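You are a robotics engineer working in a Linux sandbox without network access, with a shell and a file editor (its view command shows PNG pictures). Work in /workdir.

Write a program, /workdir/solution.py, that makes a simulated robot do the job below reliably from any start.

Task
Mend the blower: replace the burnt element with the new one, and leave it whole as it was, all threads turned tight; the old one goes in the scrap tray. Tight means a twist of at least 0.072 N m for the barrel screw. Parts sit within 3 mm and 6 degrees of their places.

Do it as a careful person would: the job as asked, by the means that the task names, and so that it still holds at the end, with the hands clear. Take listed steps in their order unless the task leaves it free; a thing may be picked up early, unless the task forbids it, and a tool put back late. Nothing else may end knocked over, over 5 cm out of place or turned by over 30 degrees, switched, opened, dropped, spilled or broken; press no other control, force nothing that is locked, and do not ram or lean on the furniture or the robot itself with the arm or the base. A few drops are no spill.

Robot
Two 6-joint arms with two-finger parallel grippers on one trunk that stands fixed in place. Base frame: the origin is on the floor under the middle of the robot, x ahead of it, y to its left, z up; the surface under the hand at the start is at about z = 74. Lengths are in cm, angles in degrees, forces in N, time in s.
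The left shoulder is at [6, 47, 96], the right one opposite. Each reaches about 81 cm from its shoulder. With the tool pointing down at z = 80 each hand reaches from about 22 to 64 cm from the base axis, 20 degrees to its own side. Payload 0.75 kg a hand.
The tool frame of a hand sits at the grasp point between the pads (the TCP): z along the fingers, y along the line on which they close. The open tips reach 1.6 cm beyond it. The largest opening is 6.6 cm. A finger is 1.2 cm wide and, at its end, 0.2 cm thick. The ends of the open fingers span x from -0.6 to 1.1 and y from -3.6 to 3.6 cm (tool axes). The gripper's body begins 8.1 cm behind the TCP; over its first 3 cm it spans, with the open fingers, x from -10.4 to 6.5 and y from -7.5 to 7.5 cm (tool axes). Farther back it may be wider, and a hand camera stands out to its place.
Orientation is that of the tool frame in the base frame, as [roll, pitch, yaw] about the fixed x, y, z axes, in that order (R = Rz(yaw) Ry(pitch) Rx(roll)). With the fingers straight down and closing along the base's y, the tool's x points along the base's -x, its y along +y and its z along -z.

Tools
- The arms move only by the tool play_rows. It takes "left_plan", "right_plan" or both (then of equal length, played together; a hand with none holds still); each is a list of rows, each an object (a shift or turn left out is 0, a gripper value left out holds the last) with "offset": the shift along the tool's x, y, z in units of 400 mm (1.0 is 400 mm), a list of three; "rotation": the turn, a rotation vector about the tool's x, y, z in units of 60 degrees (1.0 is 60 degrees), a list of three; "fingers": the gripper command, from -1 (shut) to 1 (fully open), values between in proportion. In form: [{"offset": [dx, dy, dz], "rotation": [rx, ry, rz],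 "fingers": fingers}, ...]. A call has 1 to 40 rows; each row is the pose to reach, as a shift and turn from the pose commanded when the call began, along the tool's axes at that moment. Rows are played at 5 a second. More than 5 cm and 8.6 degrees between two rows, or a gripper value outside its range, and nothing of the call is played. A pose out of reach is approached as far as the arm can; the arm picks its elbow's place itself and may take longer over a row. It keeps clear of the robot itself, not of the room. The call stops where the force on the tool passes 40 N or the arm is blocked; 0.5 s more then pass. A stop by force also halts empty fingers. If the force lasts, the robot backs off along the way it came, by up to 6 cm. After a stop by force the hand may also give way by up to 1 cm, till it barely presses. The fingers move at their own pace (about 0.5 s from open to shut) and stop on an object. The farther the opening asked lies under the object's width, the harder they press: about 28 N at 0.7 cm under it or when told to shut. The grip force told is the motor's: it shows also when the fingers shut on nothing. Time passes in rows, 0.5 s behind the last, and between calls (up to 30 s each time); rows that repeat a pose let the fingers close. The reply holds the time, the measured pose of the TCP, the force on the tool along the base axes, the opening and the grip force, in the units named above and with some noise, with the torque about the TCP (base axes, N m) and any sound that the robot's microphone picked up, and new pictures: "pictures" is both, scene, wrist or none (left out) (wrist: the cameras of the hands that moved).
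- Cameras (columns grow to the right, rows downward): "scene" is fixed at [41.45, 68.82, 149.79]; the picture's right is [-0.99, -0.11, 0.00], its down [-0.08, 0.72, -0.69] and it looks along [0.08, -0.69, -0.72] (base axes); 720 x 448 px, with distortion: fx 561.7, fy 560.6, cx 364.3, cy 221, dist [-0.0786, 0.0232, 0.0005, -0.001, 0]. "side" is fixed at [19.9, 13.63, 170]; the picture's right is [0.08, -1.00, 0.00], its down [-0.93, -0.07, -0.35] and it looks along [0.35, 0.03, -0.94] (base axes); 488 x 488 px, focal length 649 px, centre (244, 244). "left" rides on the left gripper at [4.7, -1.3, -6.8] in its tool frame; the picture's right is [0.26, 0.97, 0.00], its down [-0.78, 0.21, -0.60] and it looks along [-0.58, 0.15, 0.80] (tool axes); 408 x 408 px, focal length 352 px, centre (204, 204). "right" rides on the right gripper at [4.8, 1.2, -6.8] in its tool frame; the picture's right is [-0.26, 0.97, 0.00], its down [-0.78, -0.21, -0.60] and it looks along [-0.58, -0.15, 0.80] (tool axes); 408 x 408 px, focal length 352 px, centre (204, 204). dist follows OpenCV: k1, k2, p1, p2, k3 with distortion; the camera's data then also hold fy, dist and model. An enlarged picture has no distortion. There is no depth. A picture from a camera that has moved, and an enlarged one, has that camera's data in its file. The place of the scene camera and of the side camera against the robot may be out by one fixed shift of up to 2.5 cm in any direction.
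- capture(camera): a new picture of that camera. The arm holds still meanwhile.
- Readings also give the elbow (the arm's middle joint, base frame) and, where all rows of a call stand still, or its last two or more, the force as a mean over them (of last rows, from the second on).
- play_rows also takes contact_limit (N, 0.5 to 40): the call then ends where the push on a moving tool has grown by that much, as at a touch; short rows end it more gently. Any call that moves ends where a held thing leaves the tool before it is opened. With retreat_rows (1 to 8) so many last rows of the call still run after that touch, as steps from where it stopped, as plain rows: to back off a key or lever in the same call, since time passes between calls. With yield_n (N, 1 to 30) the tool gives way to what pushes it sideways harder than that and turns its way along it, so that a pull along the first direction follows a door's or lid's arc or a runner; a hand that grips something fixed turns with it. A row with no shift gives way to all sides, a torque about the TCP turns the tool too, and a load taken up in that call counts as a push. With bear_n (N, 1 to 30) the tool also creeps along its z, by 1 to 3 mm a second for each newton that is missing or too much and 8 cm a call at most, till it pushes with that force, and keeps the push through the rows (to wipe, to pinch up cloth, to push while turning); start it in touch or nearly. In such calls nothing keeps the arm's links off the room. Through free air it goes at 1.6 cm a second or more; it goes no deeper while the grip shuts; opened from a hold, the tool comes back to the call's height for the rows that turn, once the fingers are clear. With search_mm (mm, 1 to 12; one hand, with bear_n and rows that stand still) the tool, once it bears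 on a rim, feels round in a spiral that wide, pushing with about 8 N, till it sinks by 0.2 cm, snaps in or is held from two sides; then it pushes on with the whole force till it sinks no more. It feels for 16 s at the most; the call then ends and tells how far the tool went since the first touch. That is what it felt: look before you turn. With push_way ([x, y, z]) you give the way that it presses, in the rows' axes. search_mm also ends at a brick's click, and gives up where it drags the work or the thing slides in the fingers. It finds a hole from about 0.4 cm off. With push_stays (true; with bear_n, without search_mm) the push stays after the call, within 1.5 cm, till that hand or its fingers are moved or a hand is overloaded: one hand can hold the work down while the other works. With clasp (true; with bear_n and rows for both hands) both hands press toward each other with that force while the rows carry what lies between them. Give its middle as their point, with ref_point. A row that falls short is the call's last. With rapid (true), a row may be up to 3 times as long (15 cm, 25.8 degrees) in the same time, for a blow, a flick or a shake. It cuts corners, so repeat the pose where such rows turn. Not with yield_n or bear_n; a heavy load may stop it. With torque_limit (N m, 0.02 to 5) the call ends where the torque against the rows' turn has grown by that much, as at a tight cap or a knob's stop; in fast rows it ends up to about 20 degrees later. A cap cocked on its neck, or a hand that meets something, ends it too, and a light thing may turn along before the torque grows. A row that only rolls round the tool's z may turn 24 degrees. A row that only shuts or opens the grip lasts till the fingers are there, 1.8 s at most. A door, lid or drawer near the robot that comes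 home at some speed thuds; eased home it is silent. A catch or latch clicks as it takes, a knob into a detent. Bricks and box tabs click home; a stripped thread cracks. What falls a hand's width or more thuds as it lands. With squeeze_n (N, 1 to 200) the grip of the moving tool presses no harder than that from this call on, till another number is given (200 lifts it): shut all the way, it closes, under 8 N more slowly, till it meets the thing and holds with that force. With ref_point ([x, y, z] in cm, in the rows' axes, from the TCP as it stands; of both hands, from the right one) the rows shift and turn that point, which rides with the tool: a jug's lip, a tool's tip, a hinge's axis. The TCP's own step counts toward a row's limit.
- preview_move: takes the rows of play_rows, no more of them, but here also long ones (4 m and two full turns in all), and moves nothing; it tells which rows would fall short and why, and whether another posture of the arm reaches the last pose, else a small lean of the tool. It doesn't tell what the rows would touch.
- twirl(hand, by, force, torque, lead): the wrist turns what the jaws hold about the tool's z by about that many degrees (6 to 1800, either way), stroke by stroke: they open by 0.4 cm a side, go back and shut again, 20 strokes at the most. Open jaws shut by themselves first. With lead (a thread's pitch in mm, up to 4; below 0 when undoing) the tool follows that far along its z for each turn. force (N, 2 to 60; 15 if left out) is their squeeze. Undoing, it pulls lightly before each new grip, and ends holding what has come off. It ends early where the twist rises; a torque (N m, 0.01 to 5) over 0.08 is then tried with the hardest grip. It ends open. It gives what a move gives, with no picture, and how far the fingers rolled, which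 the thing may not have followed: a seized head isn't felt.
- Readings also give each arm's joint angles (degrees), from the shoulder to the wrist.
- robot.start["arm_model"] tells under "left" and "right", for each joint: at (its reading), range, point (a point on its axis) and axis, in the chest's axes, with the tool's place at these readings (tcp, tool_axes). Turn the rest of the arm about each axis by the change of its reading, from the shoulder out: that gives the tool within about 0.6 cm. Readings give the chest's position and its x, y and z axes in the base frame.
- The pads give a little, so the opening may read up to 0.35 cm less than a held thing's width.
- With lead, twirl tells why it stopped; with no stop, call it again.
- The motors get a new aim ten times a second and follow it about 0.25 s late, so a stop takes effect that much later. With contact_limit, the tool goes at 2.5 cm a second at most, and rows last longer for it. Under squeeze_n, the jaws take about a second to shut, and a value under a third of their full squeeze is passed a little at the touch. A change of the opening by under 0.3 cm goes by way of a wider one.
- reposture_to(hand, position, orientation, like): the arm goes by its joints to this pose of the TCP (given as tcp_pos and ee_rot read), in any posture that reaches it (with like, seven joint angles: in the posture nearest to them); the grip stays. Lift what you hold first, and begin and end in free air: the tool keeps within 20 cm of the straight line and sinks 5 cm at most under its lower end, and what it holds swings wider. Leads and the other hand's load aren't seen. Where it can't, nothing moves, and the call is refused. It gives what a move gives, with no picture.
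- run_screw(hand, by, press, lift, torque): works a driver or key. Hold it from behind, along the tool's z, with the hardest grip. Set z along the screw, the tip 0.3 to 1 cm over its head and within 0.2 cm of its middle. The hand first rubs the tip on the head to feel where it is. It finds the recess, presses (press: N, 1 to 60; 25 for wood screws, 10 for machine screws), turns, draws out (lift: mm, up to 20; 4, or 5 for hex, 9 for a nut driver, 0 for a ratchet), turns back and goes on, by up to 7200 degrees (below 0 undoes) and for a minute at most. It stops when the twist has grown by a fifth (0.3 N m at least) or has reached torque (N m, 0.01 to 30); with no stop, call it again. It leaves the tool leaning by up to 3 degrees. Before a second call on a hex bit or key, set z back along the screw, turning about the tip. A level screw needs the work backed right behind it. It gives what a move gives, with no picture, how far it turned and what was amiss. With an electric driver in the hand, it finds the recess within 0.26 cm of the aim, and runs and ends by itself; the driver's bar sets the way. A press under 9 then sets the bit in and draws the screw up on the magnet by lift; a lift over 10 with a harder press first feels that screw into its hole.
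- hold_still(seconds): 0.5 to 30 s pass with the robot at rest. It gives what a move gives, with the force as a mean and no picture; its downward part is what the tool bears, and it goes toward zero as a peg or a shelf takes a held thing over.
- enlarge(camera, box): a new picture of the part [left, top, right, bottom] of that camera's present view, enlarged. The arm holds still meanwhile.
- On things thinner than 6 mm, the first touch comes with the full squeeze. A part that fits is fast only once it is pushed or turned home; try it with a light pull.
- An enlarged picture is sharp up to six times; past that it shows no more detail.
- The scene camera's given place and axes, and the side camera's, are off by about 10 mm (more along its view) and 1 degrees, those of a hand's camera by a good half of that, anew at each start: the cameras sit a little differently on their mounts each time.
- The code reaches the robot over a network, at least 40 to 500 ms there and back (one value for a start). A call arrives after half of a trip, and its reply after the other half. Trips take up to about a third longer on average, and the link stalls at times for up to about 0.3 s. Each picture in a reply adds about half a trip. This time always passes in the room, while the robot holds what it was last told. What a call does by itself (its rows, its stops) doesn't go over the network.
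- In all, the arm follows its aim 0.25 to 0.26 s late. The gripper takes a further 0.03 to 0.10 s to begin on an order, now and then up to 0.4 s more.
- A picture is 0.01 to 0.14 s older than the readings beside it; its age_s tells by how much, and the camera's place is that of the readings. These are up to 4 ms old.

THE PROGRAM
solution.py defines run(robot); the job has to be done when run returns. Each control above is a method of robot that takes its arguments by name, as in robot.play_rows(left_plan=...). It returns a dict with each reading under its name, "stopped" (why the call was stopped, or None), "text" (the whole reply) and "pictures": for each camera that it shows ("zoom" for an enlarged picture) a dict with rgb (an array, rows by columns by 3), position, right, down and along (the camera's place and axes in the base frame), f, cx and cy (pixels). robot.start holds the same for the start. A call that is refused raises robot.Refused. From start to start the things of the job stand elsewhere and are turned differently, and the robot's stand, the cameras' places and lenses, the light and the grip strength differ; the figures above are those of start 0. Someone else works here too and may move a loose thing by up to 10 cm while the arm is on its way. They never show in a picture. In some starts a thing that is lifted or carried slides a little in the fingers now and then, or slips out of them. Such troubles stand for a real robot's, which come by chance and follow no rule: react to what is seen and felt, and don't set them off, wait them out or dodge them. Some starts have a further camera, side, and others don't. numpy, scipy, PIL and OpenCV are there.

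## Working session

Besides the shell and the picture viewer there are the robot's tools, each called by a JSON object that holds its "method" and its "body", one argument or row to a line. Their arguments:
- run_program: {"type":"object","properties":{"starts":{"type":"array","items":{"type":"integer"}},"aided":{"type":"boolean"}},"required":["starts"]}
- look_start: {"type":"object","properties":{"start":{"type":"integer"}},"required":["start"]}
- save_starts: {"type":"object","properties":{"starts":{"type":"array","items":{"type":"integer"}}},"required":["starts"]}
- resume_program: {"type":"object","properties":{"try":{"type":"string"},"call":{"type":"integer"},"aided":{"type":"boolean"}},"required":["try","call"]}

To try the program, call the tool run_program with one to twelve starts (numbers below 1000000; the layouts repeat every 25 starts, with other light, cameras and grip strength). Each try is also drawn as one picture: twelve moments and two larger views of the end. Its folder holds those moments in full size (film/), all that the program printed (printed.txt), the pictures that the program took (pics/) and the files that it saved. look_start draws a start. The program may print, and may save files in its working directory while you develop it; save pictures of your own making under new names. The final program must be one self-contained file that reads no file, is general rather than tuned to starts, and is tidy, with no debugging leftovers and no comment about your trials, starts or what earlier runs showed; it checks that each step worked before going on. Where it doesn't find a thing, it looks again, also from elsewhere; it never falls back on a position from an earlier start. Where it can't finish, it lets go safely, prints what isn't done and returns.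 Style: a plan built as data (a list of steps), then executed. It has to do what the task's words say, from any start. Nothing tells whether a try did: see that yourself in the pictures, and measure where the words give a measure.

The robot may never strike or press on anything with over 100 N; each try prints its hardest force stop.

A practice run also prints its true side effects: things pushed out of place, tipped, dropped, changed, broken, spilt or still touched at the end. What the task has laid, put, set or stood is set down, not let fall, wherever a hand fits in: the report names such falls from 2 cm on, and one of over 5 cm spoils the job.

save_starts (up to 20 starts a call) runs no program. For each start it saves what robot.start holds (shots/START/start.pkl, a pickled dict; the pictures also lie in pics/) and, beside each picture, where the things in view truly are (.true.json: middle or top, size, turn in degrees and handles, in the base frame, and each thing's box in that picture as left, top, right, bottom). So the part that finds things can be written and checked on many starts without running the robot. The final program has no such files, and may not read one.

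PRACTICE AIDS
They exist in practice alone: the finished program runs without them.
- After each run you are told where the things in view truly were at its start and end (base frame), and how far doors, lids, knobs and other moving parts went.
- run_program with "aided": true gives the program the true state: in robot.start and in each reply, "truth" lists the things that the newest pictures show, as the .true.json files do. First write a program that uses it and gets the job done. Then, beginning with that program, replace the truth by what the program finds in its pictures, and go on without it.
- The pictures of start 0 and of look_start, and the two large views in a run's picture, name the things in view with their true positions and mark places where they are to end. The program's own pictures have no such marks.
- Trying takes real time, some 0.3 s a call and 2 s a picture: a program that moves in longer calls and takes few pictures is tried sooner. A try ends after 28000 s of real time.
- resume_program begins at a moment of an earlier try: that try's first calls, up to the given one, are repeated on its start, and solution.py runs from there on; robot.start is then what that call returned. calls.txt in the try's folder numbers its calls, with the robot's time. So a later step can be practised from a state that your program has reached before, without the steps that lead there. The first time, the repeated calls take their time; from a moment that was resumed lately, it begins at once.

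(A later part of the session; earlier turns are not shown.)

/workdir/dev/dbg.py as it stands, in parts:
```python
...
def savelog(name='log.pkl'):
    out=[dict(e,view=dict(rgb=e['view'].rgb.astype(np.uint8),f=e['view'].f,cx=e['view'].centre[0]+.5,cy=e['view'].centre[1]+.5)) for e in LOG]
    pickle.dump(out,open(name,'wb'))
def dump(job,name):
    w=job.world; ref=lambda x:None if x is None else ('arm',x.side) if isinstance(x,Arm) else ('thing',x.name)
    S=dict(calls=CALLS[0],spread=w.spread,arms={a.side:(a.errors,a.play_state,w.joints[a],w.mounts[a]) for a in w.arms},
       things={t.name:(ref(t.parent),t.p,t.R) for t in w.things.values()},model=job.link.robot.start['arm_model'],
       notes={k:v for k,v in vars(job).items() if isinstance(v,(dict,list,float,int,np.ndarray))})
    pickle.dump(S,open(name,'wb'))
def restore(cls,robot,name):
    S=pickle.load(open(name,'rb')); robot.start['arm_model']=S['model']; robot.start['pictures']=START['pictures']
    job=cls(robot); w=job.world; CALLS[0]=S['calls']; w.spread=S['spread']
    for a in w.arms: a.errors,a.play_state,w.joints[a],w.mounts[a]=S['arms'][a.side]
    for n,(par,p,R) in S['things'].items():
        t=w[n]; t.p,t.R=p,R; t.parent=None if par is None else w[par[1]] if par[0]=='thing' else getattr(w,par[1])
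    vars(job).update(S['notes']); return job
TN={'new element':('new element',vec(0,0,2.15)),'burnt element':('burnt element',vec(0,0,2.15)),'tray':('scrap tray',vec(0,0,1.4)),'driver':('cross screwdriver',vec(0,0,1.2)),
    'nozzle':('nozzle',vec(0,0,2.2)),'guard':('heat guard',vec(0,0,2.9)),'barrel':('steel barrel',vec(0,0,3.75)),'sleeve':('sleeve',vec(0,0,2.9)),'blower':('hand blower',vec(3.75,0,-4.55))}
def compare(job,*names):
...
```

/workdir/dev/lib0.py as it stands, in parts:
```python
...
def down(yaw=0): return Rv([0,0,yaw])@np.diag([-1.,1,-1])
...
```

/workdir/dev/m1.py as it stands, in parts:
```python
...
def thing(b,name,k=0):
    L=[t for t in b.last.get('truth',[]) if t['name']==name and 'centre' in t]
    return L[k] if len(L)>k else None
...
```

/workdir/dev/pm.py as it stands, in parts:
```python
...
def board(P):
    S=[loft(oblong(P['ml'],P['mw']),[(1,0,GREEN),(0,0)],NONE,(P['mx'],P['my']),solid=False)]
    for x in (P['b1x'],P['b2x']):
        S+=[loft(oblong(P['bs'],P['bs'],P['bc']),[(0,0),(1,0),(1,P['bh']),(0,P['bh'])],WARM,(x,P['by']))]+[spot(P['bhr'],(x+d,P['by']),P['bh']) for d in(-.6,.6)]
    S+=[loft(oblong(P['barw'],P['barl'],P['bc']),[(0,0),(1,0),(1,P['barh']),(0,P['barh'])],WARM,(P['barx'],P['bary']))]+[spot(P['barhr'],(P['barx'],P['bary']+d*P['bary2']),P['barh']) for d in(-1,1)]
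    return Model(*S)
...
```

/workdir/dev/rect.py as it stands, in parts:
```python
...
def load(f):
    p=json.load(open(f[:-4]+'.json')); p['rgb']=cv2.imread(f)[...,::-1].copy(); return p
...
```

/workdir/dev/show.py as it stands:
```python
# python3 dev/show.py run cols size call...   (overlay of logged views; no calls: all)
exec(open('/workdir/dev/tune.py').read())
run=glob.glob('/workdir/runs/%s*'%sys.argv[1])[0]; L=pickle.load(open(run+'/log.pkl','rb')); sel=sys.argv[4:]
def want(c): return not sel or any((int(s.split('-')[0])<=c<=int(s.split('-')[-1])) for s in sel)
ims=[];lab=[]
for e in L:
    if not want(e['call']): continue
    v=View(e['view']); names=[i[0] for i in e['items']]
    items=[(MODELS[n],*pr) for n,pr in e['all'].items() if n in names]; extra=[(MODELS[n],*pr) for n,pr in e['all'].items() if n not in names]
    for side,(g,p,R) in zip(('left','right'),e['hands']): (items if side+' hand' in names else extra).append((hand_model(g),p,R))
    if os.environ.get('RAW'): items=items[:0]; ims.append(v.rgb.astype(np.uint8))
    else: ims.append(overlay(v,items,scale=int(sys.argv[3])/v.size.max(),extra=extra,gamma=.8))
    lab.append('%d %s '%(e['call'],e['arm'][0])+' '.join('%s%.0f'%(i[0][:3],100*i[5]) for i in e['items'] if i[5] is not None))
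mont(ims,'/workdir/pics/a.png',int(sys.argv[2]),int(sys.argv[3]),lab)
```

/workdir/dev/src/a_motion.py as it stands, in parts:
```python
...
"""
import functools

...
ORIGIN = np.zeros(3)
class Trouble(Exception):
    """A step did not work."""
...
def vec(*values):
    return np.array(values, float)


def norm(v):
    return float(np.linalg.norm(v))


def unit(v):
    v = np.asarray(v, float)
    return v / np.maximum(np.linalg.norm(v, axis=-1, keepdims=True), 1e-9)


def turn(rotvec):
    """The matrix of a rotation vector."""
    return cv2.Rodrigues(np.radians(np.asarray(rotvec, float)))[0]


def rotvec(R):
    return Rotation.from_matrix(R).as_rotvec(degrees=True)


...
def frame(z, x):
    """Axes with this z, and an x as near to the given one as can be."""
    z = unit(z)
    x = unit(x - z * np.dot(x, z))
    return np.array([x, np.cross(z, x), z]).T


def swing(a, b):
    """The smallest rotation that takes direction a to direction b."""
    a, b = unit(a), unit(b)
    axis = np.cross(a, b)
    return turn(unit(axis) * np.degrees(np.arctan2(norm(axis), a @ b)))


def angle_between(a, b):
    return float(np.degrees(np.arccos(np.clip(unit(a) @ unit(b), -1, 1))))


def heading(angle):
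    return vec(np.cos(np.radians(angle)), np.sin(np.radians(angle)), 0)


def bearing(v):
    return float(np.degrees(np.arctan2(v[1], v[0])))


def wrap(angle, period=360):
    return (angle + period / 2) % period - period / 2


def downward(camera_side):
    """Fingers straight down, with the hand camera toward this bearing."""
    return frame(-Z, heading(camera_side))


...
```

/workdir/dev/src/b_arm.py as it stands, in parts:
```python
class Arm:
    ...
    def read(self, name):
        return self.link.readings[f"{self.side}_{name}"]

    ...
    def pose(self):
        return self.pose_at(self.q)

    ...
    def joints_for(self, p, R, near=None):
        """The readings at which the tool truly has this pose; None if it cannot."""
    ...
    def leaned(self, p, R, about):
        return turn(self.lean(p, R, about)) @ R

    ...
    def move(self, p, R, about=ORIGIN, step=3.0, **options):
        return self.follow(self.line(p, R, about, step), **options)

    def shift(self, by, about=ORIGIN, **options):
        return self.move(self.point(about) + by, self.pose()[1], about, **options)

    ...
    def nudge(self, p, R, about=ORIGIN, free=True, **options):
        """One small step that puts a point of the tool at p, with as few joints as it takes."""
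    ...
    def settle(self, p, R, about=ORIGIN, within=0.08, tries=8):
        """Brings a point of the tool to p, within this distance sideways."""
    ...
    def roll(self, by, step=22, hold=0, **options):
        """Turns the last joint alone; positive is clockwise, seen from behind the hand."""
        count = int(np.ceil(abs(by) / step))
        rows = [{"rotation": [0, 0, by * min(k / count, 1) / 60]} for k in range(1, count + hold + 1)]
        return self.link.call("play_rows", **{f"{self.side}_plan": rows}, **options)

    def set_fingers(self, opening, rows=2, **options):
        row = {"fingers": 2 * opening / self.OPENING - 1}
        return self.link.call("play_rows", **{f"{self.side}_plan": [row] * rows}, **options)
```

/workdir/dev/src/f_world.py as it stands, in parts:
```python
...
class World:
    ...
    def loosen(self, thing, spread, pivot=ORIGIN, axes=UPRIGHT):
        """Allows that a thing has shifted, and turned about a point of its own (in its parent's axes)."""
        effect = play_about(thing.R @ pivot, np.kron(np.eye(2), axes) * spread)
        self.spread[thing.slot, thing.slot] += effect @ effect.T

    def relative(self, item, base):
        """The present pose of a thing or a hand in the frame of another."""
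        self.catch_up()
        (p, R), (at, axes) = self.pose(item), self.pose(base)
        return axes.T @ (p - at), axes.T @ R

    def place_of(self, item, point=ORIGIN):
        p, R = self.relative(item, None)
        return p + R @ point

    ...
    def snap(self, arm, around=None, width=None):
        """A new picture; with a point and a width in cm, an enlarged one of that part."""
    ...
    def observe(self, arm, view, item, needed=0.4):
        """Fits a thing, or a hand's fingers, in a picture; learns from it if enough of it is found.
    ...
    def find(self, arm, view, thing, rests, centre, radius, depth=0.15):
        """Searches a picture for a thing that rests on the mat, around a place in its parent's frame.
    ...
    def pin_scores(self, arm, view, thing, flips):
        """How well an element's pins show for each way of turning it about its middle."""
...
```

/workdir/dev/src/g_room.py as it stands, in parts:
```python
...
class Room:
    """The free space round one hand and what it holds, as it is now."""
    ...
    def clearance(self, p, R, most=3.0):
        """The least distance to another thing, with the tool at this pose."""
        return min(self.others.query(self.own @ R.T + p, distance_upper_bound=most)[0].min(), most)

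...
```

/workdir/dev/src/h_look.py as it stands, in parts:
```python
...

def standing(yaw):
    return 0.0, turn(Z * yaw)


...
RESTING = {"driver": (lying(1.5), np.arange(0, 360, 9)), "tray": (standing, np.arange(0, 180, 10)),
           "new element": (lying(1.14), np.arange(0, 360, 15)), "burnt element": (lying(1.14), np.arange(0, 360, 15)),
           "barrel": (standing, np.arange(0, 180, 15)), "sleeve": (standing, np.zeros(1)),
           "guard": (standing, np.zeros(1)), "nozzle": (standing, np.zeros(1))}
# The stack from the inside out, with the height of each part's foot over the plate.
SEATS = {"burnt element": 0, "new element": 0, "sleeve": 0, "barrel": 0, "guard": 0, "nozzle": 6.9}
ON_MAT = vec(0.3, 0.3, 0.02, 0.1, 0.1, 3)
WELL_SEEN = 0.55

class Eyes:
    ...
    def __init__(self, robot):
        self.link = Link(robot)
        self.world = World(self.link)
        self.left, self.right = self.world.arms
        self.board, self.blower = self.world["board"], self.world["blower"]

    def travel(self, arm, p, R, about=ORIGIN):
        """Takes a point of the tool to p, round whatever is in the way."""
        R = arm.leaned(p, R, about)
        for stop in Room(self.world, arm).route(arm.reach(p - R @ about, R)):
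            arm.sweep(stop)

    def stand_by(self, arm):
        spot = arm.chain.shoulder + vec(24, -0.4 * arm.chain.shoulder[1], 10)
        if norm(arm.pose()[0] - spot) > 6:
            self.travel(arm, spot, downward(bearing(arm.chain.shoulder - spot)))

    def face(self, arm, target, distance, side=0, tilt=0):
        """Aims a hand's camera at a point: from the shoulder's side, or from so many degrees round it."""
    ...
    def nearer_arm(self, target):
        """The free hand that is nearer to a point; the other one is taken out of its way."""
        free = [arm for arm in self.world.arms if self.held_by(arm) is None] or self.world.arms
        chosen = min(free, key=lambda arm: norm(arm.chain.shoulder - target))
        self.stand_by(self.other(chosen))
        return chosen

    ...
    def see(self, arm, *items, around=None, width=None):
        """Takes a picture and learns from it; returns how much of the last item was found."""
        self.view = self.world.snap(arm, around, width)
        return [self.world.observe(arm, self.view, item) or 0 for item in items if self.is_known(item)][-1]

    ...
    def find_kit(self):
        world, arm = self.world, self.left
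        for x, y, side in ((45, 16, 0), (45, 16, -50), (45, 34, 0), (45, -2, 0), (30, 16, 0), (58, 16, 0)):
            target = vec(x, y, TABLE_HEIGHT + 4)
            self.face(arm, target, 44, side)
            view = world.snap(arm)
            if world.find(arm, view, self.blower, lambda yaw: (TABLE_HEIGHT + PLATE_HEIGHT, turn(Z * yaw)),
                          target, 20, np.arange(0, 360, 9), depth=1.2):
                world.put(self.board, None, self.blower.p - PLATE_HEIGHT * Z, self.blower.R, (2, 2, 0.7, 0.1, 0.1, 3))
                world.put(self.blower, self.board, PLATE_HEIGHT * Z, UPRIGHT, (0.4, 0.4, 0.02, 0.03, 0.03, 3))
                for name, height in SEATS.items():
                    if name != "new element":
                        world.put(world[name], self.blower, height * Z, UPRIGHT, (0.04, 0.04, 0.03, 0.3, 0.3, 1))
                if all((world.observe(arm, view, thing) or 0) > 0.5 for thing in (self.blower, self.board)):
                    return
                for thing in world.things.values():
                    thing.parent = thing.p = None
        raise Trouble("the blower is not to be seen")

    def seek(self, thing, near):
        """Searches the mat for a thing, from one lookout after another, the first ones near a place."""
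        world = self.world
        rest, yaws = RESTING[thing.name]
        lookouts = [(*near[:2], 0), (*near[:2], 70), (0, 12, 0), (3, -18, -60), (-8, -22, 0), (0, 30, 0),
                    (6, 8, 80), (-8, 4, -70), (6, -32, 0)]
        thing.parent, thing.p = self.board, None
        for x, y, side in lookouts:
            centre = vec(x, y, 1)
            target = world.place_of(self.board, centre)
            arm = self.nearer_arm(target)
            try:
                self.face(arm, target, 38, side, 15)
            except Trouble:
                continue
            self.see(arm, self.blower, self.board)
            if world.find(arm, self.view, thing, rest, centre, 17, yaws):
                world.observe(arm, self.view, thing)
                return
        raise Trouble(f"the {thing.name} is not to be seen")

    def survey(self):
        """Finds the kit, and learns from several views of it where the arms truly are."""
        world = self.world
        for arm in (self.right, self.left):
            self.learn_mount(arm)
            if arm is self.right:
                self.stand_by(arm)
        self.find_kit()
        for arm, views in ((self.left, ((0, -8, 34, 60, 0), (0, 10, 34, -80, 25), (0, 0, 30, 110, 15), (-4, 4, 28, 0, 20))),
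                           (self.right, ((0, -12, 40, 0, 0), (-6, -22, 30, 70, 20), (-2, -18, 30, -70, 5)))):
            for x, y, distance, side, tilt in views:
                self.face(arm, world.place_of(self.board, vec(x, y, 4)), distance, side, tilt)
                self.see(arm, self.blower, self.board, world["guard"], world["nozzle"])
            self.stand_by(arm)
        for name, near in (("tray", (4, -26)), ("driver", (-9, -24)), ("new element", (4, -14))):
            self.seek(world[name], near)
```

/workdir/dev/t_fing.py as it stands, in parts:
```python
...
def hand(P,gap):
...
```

```bash
cd /workdir; python3 - <<'E'
s=open('dev/src/h_look.py').read()
a=s.index('def standing'); b=s.index('# The stack from the inside')
s=s[:a]+'''def standing(name, yaws=(0,), foot=0.0):
    return [(foot + MODELS[name].middle[2], turn(Z * yaw)) for yaw in yaws]


def lying(height, yaws, rise=0.0):
    return [(height, frame(heading(yaw) + rise * Z, Z)) for yaw in yaws]


# The ways in which each thing may rest on the mat.
RESTS = {"driver": lying(1.35, range(0, 360, 9), rise=0.044), "tray": standing("tray", range(0, 180, 10)),
         "blower": standing("blower", range(0, 360, 9), PLATE_HEIGHT),
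         "new element": lying(1.15, range(0, 180, 15)), "burnt element": lying(1.15, range(0, 180, 15)),
         "barrel": standing("barrel", range(0, 180, 15)), "sleeve": standing("sleeve"),
         "guard": standing("guard"), "nozzle": standing("nozzle")}
'''+s[b:]
s=s.replace('''            if world.find(arm, view, self.blower, lambda yaw: (TABLE_HEIGHT + PLATE_HEIGHT, turn(Z * yaw)),
                          target, 20, np.arange(0, 360, 9), depth=1.2):''','''            if world.find(arm, view, self.blower, [(TABLE_HEIGHT + height, R) for height, R in RESTS["blower"]],
                          target, 20, depth=1.2):''')
s=s.replace('''        rest, yaws = RESTING[thing.name]
''','')
s=s.replace('world.find(arm, self.view, thing, rest, centre, 17, yaws)','world.find(arm, self.view, thing, RESTS[thing.name], centre, 17)')
s=s.replace('''    def seek(self, thing, near):
        """Searches the mat for a thing, from one lookout after another, the first ones near a place."""
        world = self.world
''','''    def seek(self, thing):
        """Searches the mat for a thing, from one lookout after another, first where it was last."""
        world, near = self.world, self.last_seen[thing.name]
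''')
s=s.replace('''                world.observe(arm, self.view, thing)
                return
        raise Trouble(f"the {thing.name} is not to be seen")
''','''                if abs(thing.R[2, 2]) < 0.5:
                    world.loosen(thing, (0, 0, 0, 0, 0, 10), axes=thing.R)
                world.observe(arm, self.view, thing)
                return
        raise Trouble(f"the {thing.name} is not to be seen")

    def lose(self, thing, why):
        """Gives up what was believed of a thing, so that it is sought afresh."""
        p, R = self.world.relative(thing, self.board)
        self.last_seen[thing.name] = p + R @ thing.model.middle
        thing.parent, thing.p = self.board, None
        raise Trouble(f"the {thing.name} {why}")

    def check_on(self, arm, thing, spread=SHIFTED, width=None):
        """Looks at a thing that was left alone for a while, and learns where it is now."""
        self.world.loosen(thing, spread, thing.model.middle)
        around = None if width is None else self.world.place_of(thing, thing.model.middle)
        if self.see(arm, self.blower, self.board, thing, around=around, width=width) < WELL_SEEN:
            self.lose(thing, "is not where it was")

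    def find_pins(self, thing):
        """Learns from close by at which end of a lying element its pins are, and how they are rolled."""
        world, middle = self.world, thing.model.middle
        flips = [turn(X * end) @ turn(Z * roll) for end in (0, 180) for roll in range(0, 180, 12)]
        arm, scores = self.nearer_arm(world.place_of(thing, middle)), 0
        for side in (0, 60, -60, 120):
            self.face(arm, world.place_of(thing, middle), 19, side, 10)
            self.check_on(arm, thing)
            self.see(arm, thing, around=world.place_of(thing, middle), width=10)
            scores = scores + world.pin_scores(arm, self.view, thing, flips)
            worse, better = sorted(np.reshape(scores, (2, -1)).max(axis=1))
            if better > 2 * worse + 0.7:
                flip = flips[scores.argmax()]
                world.put(thing, self.board, thing.p + thing.R @ (middle - flip @ middle), thing.R @ flip,
                          (0.1, 0.1, 0.05, 1, 1, 1), middle)
                world.loosen(thing, (0, 0, 0, 0, 0, 6), axes=thing.R)
                world.observe(arm, self.view, thing)
                return
        self.lose(thing, "does not show its pins")
''')
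s=s.replace('''        for name, near in (("tray", (4, -26)), ("driver", (-9, -24)), ("new element", (4, -14))):
            self.seek(world[name], near)''','''        for name in ("tray", "driver", "new element"):
            self.seek(world[name])''')
s=s.replace('''        self.board, self.blower = self.world["board"], self.world["blower"]
''','''        self.board, self.blower = self.world["board"], self.world["blower"]
        self.last_seen = {"tray": (4, -26), "driver": (-9, -24), "new element": (4, -14)}
''')
s=s.replace('ON_MAT = vec(0.3, 0.3, 0.02, 0.1, 0.1, 3)\n','SHIFTED = vec(0.4, 0.4, 0.02, 0.1, 0.1, 4)\n')
open('dev/src/h_look.py','w').write(s)
E
cat > dev/src/i_hands.py <<'E'


# ---------------------------------------------------------------- handling

# How far above its foot a thing is gripped from behind and from the side,
# the opening that the jaws then read, and how hard they squeeze.
Hold = collections.namedtuple("Hold", "behind beside width squeeze")
HOLDS = {"nozzle": Hold(2.1, 1.3, 3.15, 200), "guard": Hold(5.0, 4.2, 4.35, 20), "barrel": Hold(6.2, 2.8, 3.2, 15),
         "sleeve": Hold(4.2, 0.9, 2.75, 4), "burnt element": Hold(3.9, 0.75, 2.15, 25),
         "new element": Hold(3.9, 0.75, 2.15, 25), "driver": Hold(12.85, 9.9, 2.35, 200)}
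IN_JAWS = vec(0.1, 0.04, 0.1, 0.7, 1.5, 0.7)
SLID = vec(0.5, 0.05, 0.7, 1, 9, 1)


class Hands(Eyes):
    """Picks things up, passes them from hand to hand and sets them down.

    The left hand holds things from behind, along their axis; the right one from the side.
    """

    def __init__(self, robot):
        super().__init__(robot)
        self.taken_from = {}

    def aim(self, thing, base, p, R, point=ORIGIN):
        """What gives a held thing this pose on a base: a place, the tool's axes, and the tool's point for it."""
        at, axes = self.world.relative(base, None)
        return at + axes @ (p + R @ point), axes @ R @ thing.R.T, thing.p + thing.R @ point

    @staticmethod
    def grip_point(thing):
        """The point of a held thing's axis that is nearest to the TCP, in the thing's frame."""
        return Z * (-thing.p @ thing.R[:, 2])

    def back_off(self, arm):
        """Draws a hand back along its fingers until it is clear of everything."""
        room, (p, R) = Room(self.world, arm), arm.pose()
        for distance in range(16):
            goal = p - distance * R[:, 2]
            if min(room.clearance(goal, R), room.height(goal, R)) > 1.3:
                break
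        if distance:
            arm.move(goal - 0.5 * R[:, 2], R, step=1.5)

    def close_in(self, arm, grip, back, look):
        """Brings the open jaws to a grip from this far back; looks on the way, and aims anew."""
        p, R = grip()
        self.travel(arm, p - back * R[:, 2], R)
        for rest in (2.5, 0):
            look(rest)
            p, R = grip()
            arm.go(p - rest * R[:, 2], R, within=0.1, step=2)
        look(None)
        arm.settle(*grip(), within=0.07)

    def shut(self, arm, thing):
        """Shuts the jaws on a thing, which from then on rides with the hand."""
        hold = HOLDS[thing.name]
        p, R = self.world.relative(thing, arm)
        arm.set_fingers(0, 6, squeeze_n=hold.squeeze)
        if abs(arm.gap - hold.width) > 0.45:
            arm.set_fingers(hold.width + 1.5)
            raise Trouble(f"the jaws missed the {thing.name}")
        point = Z * (-p @ R[:, 2])
        centred = swing(R[:, 2], R[:, 2] * (1, 0, 1)) @ R
        self.world.put(thing, arm, (p + R @ point) * (1, 0, 1) - centred @ point, centred, IN_JAWS, point)

    def regard(self, thing, spread=IN_JAWS):
        """Learns how a held thing sits in the jaws."""
        arm = thing.parent
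        if arm.gap < HOLDS[thing.name].width - 0.7:
            self.lose(thing, "has left the jaws")
        self.view = self.world.snap(arm)
        for play in (spread, SLID, 2 * SLID):
            self.world.loosen(thing, play, self.grip_point(thing))
            if (self.world.observe(arm, self.view, thing, WELL_SEEN) or 0) >= WELL_SEEN:
                return
        raise Trouble(f"the {thing.name} does not show in the jaws")

    def release(self, thing, base, p, R, spread):
        """Opens the jaws on a thing that now rests on a base, and takes the hand away."""
        arm = thing.parent
        arm.set_fingers(arm.OPENING if abs(thing.R[2, 2]) > 0.8 else arm.gap + 1.2, 3)
        self.world.put(thing, base, p, R, spread, thing.model.middle)
        self.back_off(arm)

    def grip_from_above(self, thing, look):
        """The left hand grips a standing thing."""
        arm, world, height = self.left, self.world, HOLDS[thing.name].behind
        camera = heading(bearing(arm.chain.shoulder - world.place_of(thing)))
        if thing.name == "barrel":
            camera = max((side * world.relative(thing, None)[1][:, 0] for side in (1, -1)), key=lambda x: x @ camera)

        def grip():
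            p, R = world.relative(thing, None)
            return p + R[:, 2] * height, frame(-R[:, 2], camera)

        arm.set_fingers(arm.OPENING)
        self.close_in(arm, grip, thing.model.top - height + 6, look)
        self.shut(arm, thing)

    def pick_standing(self, thing):
        self.stand_by(self.right)
        self.grip_from_above(thing, lambda rest: self.check_on(self.left, thing, SHIFTED * (1 if rest else 0.2)))
        self.back_off(self.left)
        self.regard(thing)

    def grip_from_side(self, room, thing, height, way):
        """The grip on a lying thing with the fingertips just off the mat, the camera toward its foot or top."""
        p, R = self.world.relative(thing, None)
        point = p + R[:, 2] * height
        axes = room.arm.leaned(point, frame(R[:, 2] * R[2, 2] - Z, -way * R[:, 2]), ORIGIN)
        return point + axes[:, 2] * min(room.height(point, axes) - 0.15, 0) / -axes[2, 2], axes

    def pick_lying(self, thing):
        """Picks a thing up from the side: if it can be done, so that it is ready to be handed over."""
        world, hold, choices = self.world, HOLDS[thing.name], []
        opening = hold.width + 1.6
        if thing.name == "new element":
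            self.find_pins(thing)
        for arm in world.arms:
            room = Room(world, arm, opening, but=(thing, self.other(arm)))
            for height, way in itertools.product(hold.beside + vec(0, 1.9, 3.4), (1, -1)):
                p, R = self.grip_from_side(room, thing, height, way)
                q, lean = arm.joints_for(p, R), angle_between(R[:, 2], -Z)
                if q is not None and abs(q[5]) < 165 and lean < 40:
                    ready = arm is self.right and way == 1 and height == hold.beside and lean < 11
                    merit = 10 * room.clearance(p, R, 0.5) + 2 * ready - 0.1 * lean - 0.1 * abs(height - thing.model.top / 2)
                    choices.append((merit, room, height, way))
        if not choices:
            raise Trouble(f"the {thing.name} is out of reach")
        _, room, height, way = max(choices, key=lambda choice: choice[0])
        arm = room.arm
        self.stand_by(self.other(arm))
        arm.set_fingers(arm.OPENING)

        def look(rest):
            self.check_on(arm, thing, SHIFTED * (1 if rest else 0.2))
            if rest == 0:
                arm.set_fingers(opening)

        self.close_in(arm, lambda: self.grip_from_side(room, thing, height, way), 11, look)
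        rested = world.relative(thing, self.board)
        self.shut(arm, thing)
        self.taken_from.setdefault(thing.name, rested)
        arm.shift(2.5 * Z, step=1)
        self.regard(thing)

    def lowered(self, room, thing, p, R, floor):
        """The aim at which a held thing, or else a fingertip, meets the floor."""
        at, axes, about = self.aim(thing, self.board, p, R, thing.model.middle)
        axes = room.arm.leaned(at, axes, about)
        return at + Z * (floor - room.height(at - axes @ about, axes)), axes, about

    def set_down(self, thing, p, R, floor=0.0, look=()):
        """Sets a held thing down in this pose on the board; returns with the hand clear of it."""
        arm, world = thing.parent, self.world
        for height in (6, 1.5):
            at, axes, about = self.lowered(Room(world, arm), thing, p, R, floor)
            (self.travel if height > 2 else Arm.go)(arm, at + height * Z, axes, about)
            self.regard(thing)
            for other in (self.blower, self.board, *look):
                world.observe(arm, self.view, other)
        room = Room(world, arm, arm.gap + 1.2)
        at, axes, about = self.lowered(room, thing, p, R, floor)
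        arm.go(at + 0.5 * Z, axes, about, within=0.1, step=1)
        arm.nudge(at + 0.1 * Z, axes, about)
        arm.nudge(at - 0.25 * Z, axes, about, free=False)
        here, turned = world.relative(thing, self.board)
        middle = here + turned @ thing.model.middle
        rested = swing(turned[:, 2], R[:, 2]) @ turned
        middle[2] = (p + R @ thing.model.middle)[2]
        self.release(thing, self.board, middle - rested @ thing.model.middle, rested, (0.2, 0.2, 0.03, 0.3, 0.3, 2))

    def free_spots(self, arm, thing, merit):
        """Places on the mat, best first: clear of other things, and as the merit of their true place says."""
        room = Room(self.world, arm, but=self.world.arms)
        spots = np.array([(x, y, 0) for x in range(-14, 12, 2) for y in range(-36, 37, 2)], float)
        p, R = self.world.relative(self.board, None)
        places = spots @ R.T + p
        return spots[np.argsort([-merit(place, free) for place, free in zip(places, room.others.query(places + Z)[0])])]

    def park(self, thing):
        """Stands the thing in the left hand on a free place of the mat, turned as it is."""
        shoulder = self.left.chain.shoulder
        spot = self.free_spots(self.left, thing, lambda place, free: min(free, 10)
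                               - 0.03 * max(abs(norm((place - shoulder)[:2]) - 41) - 6, 0) ** 2 + 0.02 * place[1])[0]
        R = self.world.relative(thing, self.board)[1]
        self.set_down(thing, spot, swing(R[:, 2], Z) @ R)

    def lay_down(self, thing, spots, floor, suits=lambda p, R: True, look=()):
        """Lays a thing that is held from the side at the first of these spots where the hand fits."""
        arm, world = thing.parent, self.world
        room = Room(world, arm, arm.gap + 1.2, but=(self.other(arm), *look))
        height, lying_axes = RESTS[thing.name][0]
        up = bearing(-thing.R[2])
        for spot in spots:
            choices = []
            for yaw in range(0, 360, 15):
                R = turn(Z * yaw) @ lying_axes @ turn(-Z * up)
                p = spot + (floor + height) * Z - R @ thing.model.middle
                at, axes, about = self.lowered(room, thing, p, R, floor)
                q = arm.joints_for(at - axes @ about, axes)
                slope = abs(np.degrees(np.arcsin((axes @ thing.R)[2, 2])))
                if q is not None and abs(q[5]) < 150 and slope < 7 and suits(p, R):
                    choices.append((room.clearance(at - axes @ about, axes, 1.5) - 0.002 * abs(q[5]) - 0.03 * slope, p, R))
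            merit, p, R = max(choices, key=lambda choice: choice[0], default=(0, None, None))
            if merit > 0.9:
                return self.set_down(thing, p, R, floor, look)
        raise Trouble(f"there is no place to lay the {thing.name}")

    def lay_handily(self, thing):
        """Lays a thing down where the right hand can pick it up well."""
        arm, right = thing.parent, self.right.chain.shoulder
        self.stand_by(self.other(arm))

        def merit(place, free):
            return (min(free, 5) - 0.4 * max(norm((place - right)[:2]) - 56, 0)
                    - 0.2 * max(norm((place - arm.chain.shoulder)[:2]) - 56, 0))

        def suits(p, R):
            at, axes = self.world.relative(self.board, None)
            return angle_between(-axes @ R[:, 2], (right - at - axes @ p) * (1, 1, 0)) < 125

        self.lay_down(thing, self.free_spots(arm, thing, merit)[:40], 0, suits)

    def meeting(self, thing):
        """The pose in which the holder offers a thing: upright, over the mat, where both hands have room."""
        world, left, right, hold = self.world, self.left, self.right, HOLDS[thing.name]
        holder, best = thing.parent, (-np.inf, None)
        rooms = {arm: Room(world, arm, but=world.arms) for arm in world.arms}
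        for x, y in itertools.product((-13, -9, -5), range(-32, 1, 3)):
            spot = world.place_of(self.board, vec(x, y, 15))
            axis = unit(Z + 0.2 * heading(bearing(left.chain.shoulder - spot)))
            ahead = heading(bearing(spot - right.chain.shoulder))
            ahead = ahead - Z * (ahead @ axis) / axis[2]
            poses = {right: (spot, frame(ahead, -axis)), left: (spot + (hold.behind - hold.beside) * axis, frame(-axis, ahead))}
            ends = [(arm, p - back * R[:, 2], R) for arm, (p, R) in poses.items()
                    for back in (0, 7 if arm is right else thing.model.top - hold.behind + 5)]
            if all(arm.joints_for(p, R) is not None for arm, p, R in ends):
                merit = (min(rooms[arm].clearance(p, R, 5) for arm, p, R in ends)
                         - 0.1 * norm(spot - left.chain.shoulder) + 0.03 * x)
                best = max(best, (merit, (spot, poses[holder][1])), key=lambda choice: choice[0])
        if best[1] is None:
            raise Trouble("there is no place for the hands to meet")
        spot, R = best[1]
        return spot, R @ swing(thing.R[:, 2], -X if holder is right else -Z), thing.p + thing.R[:, 2] * hold.beside

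    def hand_over(self, thing):
        """Passes a thing to the other hand."""
        world, hold, giver = self.world, HOLDS[thing.name], thing.parent
        taker = self.other(giver)
        self.stand_by(taker)
        taker.set_fingers(taker.OPENING)
        self.travel(giver, *self.meeting(thing))
        self.regard(thing)

        def grip():
            (p, R), axes = world.relative(thing, None), giver.pose()[1]
            if taker is self.left:
                return p + R[:, 2] * hold.behind, frame(-R[:, 2], axes[:, 2])
            ahead = frame(R[:, 2], axes[:, 0])[:, 0]
            return p + R[:, 2] * hold.beside - 0.4 * ahead, frame(ahead, -R[:, 2])

        def look(rest):
            if self.see(taker, giver, thing) < WELL_SEEN:
                raise Trouble(f"the {taker.side} camera does not show the {thing.name}")
            if not rest:
                self.see(giver, thing, taker)

        self.close_in(taker, grip, thing.model.top - hold.behind + 5 if taker is self.left else 7, look)
        self.shut(taker, thing)
        giver.set_fingers(giver.OPENING, 3)
        self.back_off(giver)
        self.regard(thing)
        self.stand_by(giver)

    def is_held_well(self, thing):
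        """Whether a thing sits in its hand as that hand is meant to hold it."""
        hold = HOLDS[thing.name]
        axis, height, play = (-Z, hold.behind, 1.5) if thing.parent is self.left else (-X, hold.beside, 0.5)
        return angle_between(thing.R[:, 2], axis) < 14 and abs(self.grip_point(thing)[2] - height) < play

    def fetch(self, thing):
        """Gets a thing into the left hand, held from behind, from wherever it is."""
        for _ in range(9):
            if thing.p is None:
                self.seek(thing)
            elif not isinstance(thing.parent, Arm):
                (self.pick_standing if thing.R[2, 2] > 0.9 else self.pick_lying)(thing)
            elif not self.is_held_well(thing):
                self.lay_handily(thing)
            elif thing.parent is self.right:
                self.hand_over(thing)
            else:
                return
        raise Trouble(f"the {thing.name} cannot be gripped well")
E
sed -i 's/^import functools$/import collections\nimport functools\nimport itertools/' dev/src/a_motion.py
```

```text
(no output)
```

```bash
cd /workdir; cat > dev/src/j_job.py <<'E'


# ---------------------------------------------------------------- the job

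# For each part: the part that it goes over, the height of its foot where it meets that part,
# and how far beyond its seat the hand is sent to press it home.
Fit = collections.namedtuple("Fit", "over entry press")
FITS = {"new element": Fit(None, 0.9, 0.7), "sleeve": Fit("new element", 5.2, 0.25), "barrel": Fit("sleeve", 6.8, 0.3),
        "guard": Fit("barrel", 4.8, 0.35), "nozzle": Fit("barrel", 7.5, 0.9)}
NUDGED = vec(0.06, 0.06, 0.005, 0.02, 0.02, 0.6)
SEATED = vec(0.03, 0.03, 0.03, 0.3, 0.3, 0.7)
BIT_HEIGHT, THREAD, STROKE, RISE = 0.53, 0.47, 270, 0.0525


class Job(Hands):
    """The steps of the repair. Each may be called again after it has failed."""

    def __init__(self, robot):
        super().__init__(robot)
        self.undone = [0.0, 0.0]
        self.tight_heights = [None, None]

    def stack(self):
        return [self.world[name] for name in SEATS if self.world[name].parent is self.blower]

    def look_at_blower(self, *things, around=None, width=None):
        """The left camera learns where the blower is, and then where these things are."""
        self.world.loosen(self.blower, NUDGED)
        shown = self.stack()[-1:]
        if self.see(self.left, self.blower, around=around, width=width) < 0.4:
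            self.world.loosen(self.blower, 10 * NUDGED)
            self.world.observe(self.left, self.view, self.blower)
        return [self.world.observe(self.left, self.view, thing) or 0 for thing in (self.board, *shown, *things)][-1]

    def steer(self, thing, height, how, offset=ORIGIN, R=UPRIGHT, **options):
        """Brings the foot of the held part to this height over the plate."""
        return how(self.left, *self.aim(thing, self.blower, offset + height * Z, R), **options)

    def height_of(self, thing):
        return self.world.relative(thing, self.blower)[0][2]

    def pull_off(self, thing):
        """Grips the outermost part and draws it straight up until it is free."""
        def look(rest):
            if self.look_at_blower(thing) < 0.45:
                raise Trouble(f"the {thing.name} does not show on the blower")

        self.stand_by(self.right)
        self.grip_from_above(thing, look)
        p, R = self.left.pose()
        for height in (0.5, 1.0, 1.6):
            self.left.nudge(p + height * Z, R, free=False)
        self.regard(thing)
        self.look_at_blower()
        clear = max([self.world.relative(part, self.blower)[0][2] + part.model.top for part in self.stack()], default=0)
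        self.left.move(p + (clear - SEATS[thing.name] + 2.2) * Z, R, step=0.9)
        self.regard(thing)

    def take_off(self, name):
        thing = self.world[name]
        if thing.parent is self.blower:
            self.pull_off(thing)
        if thing.parent is self.left and name == "barrel":
            yaw = max((90, -90), key=lambda yaw: -abs(self.wrist_for(thing, BAR_TOP, turn(Z * yaw))))
            self.set_down(thing, BAR_TOP, turn(Z * yaw), floor=BAR_TOP[2])
        elif thing.parent is self.left:
            self.park(thing)

    def wrist_for(self, thing, p, R):
        """The angle of the last joint at which the held thing has this pose on the board."""
        at, axes, about = self.aim(thing, self.board, p, R)
        return wrap(bearing(axes[:, 0]) - bearing(thing.parent.chain.shoulder - at))

    def scrap(self, name):
        thing, tray = self.world[name], self.world["tray"]
        if thing.parent is self.blower:
            self.pull_off(thing)
        if thing.parent is self.left:
            self.hand_over(thing)
        self.face(self.right, self.world.place_of(tray), 30)
        self.check_on(self.right, tray)
        self.lay_down(thing, [tray.p * (1, 1, 0)], TRAY_FLOOR, look=(tray,))
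        self.stand_by(self.right)

    def put_on(self, name):
        thing, fit, seat = self.world[name], FITS[name], SEATS[name]
        self.fetch(thing)
        R = min((UPRIGHT, turn(Z * 180)), key=lambda R: abs(self.wrist_for(thing, ORIGIN, R))) if name == "new element" else UPRIGHT
        clear = max([part.p[2] + part.model.top for part in self.stack()], default=0)
        self.steer(thing, clear + 3, lambda arm, *aim: self.travel(arm, *aim), R=R)
        for height in (clear + 1.5, fit.entry + 0.4):
            self.regard(thing)
            self.look_at_blower(thing)
            self.steer(thing, height, Arm.go, R=R, within=0.1, step=1.2)
        for attempt in range(7):
            offset = 0.09 * heading(60 * attempt) * bool(attempt)
            self.steer(thing, fit.entry + 0.3, Arm.settle, offset, R)
            self.regard(thing, IN_JAWS / 2)
            self.look_at_blower(thing)
            self.steer(thing, fit.entry + 0.3, Arm.settle, offset, R, within=0.04)
            self.steer(thing, fit.entry, Arm.nudge, offset, R)
            self.steer(thing, fit.entry - 0.5, Arm.nudge, offset, R, free=False)
            self.regard(thing, IN_JAWS * (1, 1, 3, 1, 1, 1))
            self.look_at_blower(thing)
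            print("   entry", name, self.world.relative(thing, self.blower)[0])
            if self.height_of(thing) < fit.entry - 0.25:
                break
        else:
            raise Trouble(f"the {name} does not go on")
        if self.height_of(thing) > seat + 1.5:
            self.steer(thing, seat + 1.2, Arm.move, R=R, step=0.7)
            self.regard(thing)
            self.look_at_blower(thing)
            self.steer(thing, seat + 1.1, Arm.settle, R=R, within=0.05)
            self.steer(thing, seat + 0.5, Arm.nudge, R=R)
        self.steer(thing, seat, Arm.nudge, R=R, free=False)
        self.steer(thing, seat - fit.press, Arm.nudge, R=R, free=False)
        self.regard(thing, IN_JAWS * (1, 1, 3, 1, 1, 1))
        self.look_at_blower(thing)
        print("   seat", name, self.world.relative(thing, self.blower)[0], rotvec(self.world.relative(thing, self.blower)[1]))
        self.release(thing, self.blower, seat * Z, R, SEATED)

    def put_back(self, name):
        thing = self.world[name]
        if thing.parent is self.left:
            self.hand_over(thing)
        p, R = self.taken_from[name]
        self.set_down(thing, p, R @ turn(-Z * bearing(-thing.R[2])) @ turn(Z * bearing(R[2])))
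        self.stand_by(self.right)

    def steer_bit(self, screw, height, how, **options):
        arm = self.left
        axes = frame(-Z, arm.pose()[1][:, 0])
        return how(arm, self.world.place_of(self.blower, SCREW_HOLES[screw] + height * Z), axes, self.world["driver"].p, **options)

    def bring_bit(self, screw):
        """Takes the driver's tip to just over a screw."""
        driver, arm = self.world["driver"], self.left
        self.fetch(driver)
        above = self.world.place_of(self.blower, SCREW_HOLES[screw] + 10 * Z)
        self.travel(arm, above, downward(bearing(arm.chain.shoulder - above)), driver.p)
        for height in (5, 2):
            self.regard(driver)
            self.look_at_blower(driver)
            self.steer_bit(screw, height, Arm.go, step=2)

    def stroke(self, screw, way, seat, press, limit):
        """One swing of the wrist with the bit in a screw. Returns how far it went and the bit's height."""
        arm, driver = self.left, self.world["driver"]
        arm.roll(arm.q[5] - way * STROKE / 2)
        self.steer_bit(screw, seat + 0.65, Arm.settle)
        self.world.loosen(driver, IN_JAWS / 4, self.grip_point(driver))
        self.look_at_blower(driver, around=self.world.place_of(driver), width=7)
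        self.steer_bit(screw, seat + 0.6, Arm.settle, within=0.07)
        self.steer_bit(screw, seat + 0.2, Arm.nudge)
        self.steer_bit(screw, seat - press, Arm.nudge, free=False)
        before = arm.q[5]
        arm.roll(way * STROKE, torque_limit=limit)
        turned, height = abs(arm.q[5] - before), self.height_of(driver)
        print("   stroke", screw, way, round(turned), self.world.relative(driver, self.blower)[0], round(seat, 2), driver.p)
        arm.nudge(arm.point(driver.p) + 0.8 * Z, arm.pose()[1], driver.p)
        if self.height_of(driver) < height + 0.55:
            self.steer_bit(screw, height + 0.8, Arm.nudge)
        return turned, height

    def undo(self, screw):
        self.bring_bit(screw)
        seat = BIT_HEIGHT
        for count in range(11):
            turned, seat = self.stroke(screw, -1, seat, 0.45 if count < 2 else 0.15, 0.35)
        self.steer_bit(screw, 10, Arm.move)

    def tighten(self, screw):
        self.bring_bit(screw)
        seat = BIT_HEIGHT + THREAD
        for count in range(16):
            turned, seat = self.stroke(screw, 1, seat, 0.4, 0.18)
            if turned < 60:
                break
        self.steer_bit(screw, 10, Arm.move)

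    def clear_hands(self):
        for arm in self.world.arms:
            self.stand_by(arm)


PLAN = [
    ("survey",),
    ("take_off", "nozzle"),
    ("take_off", "guard"),
    ("undo", 0),
    ("undo", 1),
    ("put_back", "driver"),
    ("take_off", "barrel"),
    ("take_off", "sleeve"),
    ("scrap", "burnt element"),
    ("put_on", "new element"),
    ("put_on", "sleeve"),
    ("put_on", "barrel"),
    ("tighten", 0),
    ("tighten", 1),
    ("put_back", "driver"),
    ("put_on", "guard"),
    ("put_on", "nozzle"),
    ("clear_hands",),
]
E
cat > solution.py <<'E'
exec(open('/workdir/dev/S.py').read()); exec(open('/workdir/dev/dbg.py').read()); exec(open('/workdir/dev/drive.py').read())
E
cat > dev/drive.py <<'E'
CFG=json.load(open('/workdir/dev/cfg.json'))
def run(robot):
    VERB[0]=CFG.get('verb',1); t=time.time(); first=0
    if robot.start['time']>0:
        first=CFG['step']; job=restore(Job,robot,glob.glob('/workdir/runs/%s*/s%d.pkl'%(CFG['run'],first))[0])
    else: job=Job(robot)
    try:
        for k,(action,*args) in enumerate(PLAN):
            if k<first: continue
            if k>=CFG.get('end',99): break
            print('STEP',k,action,args,'call',CALLS[0],'t',job.link.readings['time'],'real',round(time.time()-t),flush=True)
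            getattr(job,action)(*args)
            dump(job,'s%d.pkl'%(k+1))
            if TRUTH and args and args[0] in TN: compare(job,'blower',args[0])
    finally:
        savelog(); print('END call',CALLS[0],'real',round(time.time()-t),'t',job.link.readings['time'])
E
echo '{"end":3,"verb":1}' > dev/cfg.json
sed -i "s/vec(0,0,1.2))/vec(0,0,10.2))/" dev/dbg.py; python3 -c "exec(open('solution.py').read())"
```

```text
(no output)
```

{"method": "run_program", "body": {
  "starts": [0],
  "aided": true
}}

```text
start 0: the program crashed; ended at 80 s after 52 calls; force stops 0; side effects: none; picture: runs/053_start0/film.png
truly, at the start (base frame, cm): steel barrel middle [45.5, 24.0, 88.1], turned -90.0 degrees; heat guard middle [45.5, 24.0, 87.3], turned -90.0 degrees; new element middle [54.9, 2.4, 76.1], turned -71.0 degrees; nozzle middle [45.5, 24.0, 93.5], turned -90.0 degrees; scrap tray top [51.0, -6.0, 75.3], turned -90.0 degrees; cross screwdriver middle [34.0, 0.0, 76.4], turned 90.0 degrees; hand blower middle [49.2, 24.0, 79.8], turned -90.0 degrees; blower kit board middle [44.0, 24.0, 74.9], turned -90.0 degrees; scrap tray middle [51.0, -6.0, 76.3], turned -90.0 degrees
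truly, at the end (base frame, cm): steel barrel middle [45.5, 24.0, 88.1], turned -90.0 degrees; heat guard middle [45.5, 24.0, 87.3], turned -90.0 degrees; new element middle [54.9, 2.4, 76.1], turned -71.0 degrees; nozzle middle [45.5, 24.0, 93.5], turned -90.0 degrees; scrap tray top [51.0, -6.0, 75.3], turned -90.0 degrees; hand blower middle [49.2, 24.0, 79.8], turned -90.0 degrees; blower kit board middle [44.0, 24.0, 74.9], turned -90.0 degrees; cross screwdriver middle [34.0, 0.0, 76.4], turned 90.0 degrees; scrap tray middle [51.0, -6.0, 76.3], turned -90.0 degrees; blower leaflet middle [80.6, 15.7, 87.3], turned -108.0 degrees
STEP 0 survey [] call 0 t 0.0 real 0
STEP 1 take_off ['nozzle'] call 43 t 72.1 real 49
END call 52 real 55 t 80.3
Traceback (most recent call last):
  File "<string>", line 12, in run
  File "/workdir/dev/src/j_job.py", line 62, in take_off
    self.pull_off(thing)
    ~~~~~~~~~~~~~^^^^^^^
  File "/workdir/dev/src/j_job.py", line 49, in pull_off
    self.grip_from_above(thing, look)
    ~~~~~~~~~~~~~~~~~~~~^^^^^^^^^^^^^
  File "/workdir/dev/src/i_hands.py", line 99, in grip_from_above
    self.close_in(arm, grip, thing.model.top - height + 6, look)
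    ~~~~~~~~~~~~~^^^^^^^^^^^^^^^^^^^^^^^^^^^^^^^^^^^^^^^^^^^^^^^
  File "/workdir/dev/src/i_hands.py", line 53, in close_in
    look(None)
    ~~~~^^^^^^
  File "/workdir/dev/src/j_job.py", line 46, in look
    raise Trouble(f"the {thing.name} does not show on the blower")
<run_path>.Trouble: the nozzle does not show on the blower
```

```bash
cd /workdir; python3 dev/show.py 053 3 600 44-97
```

```text
(no output)
```

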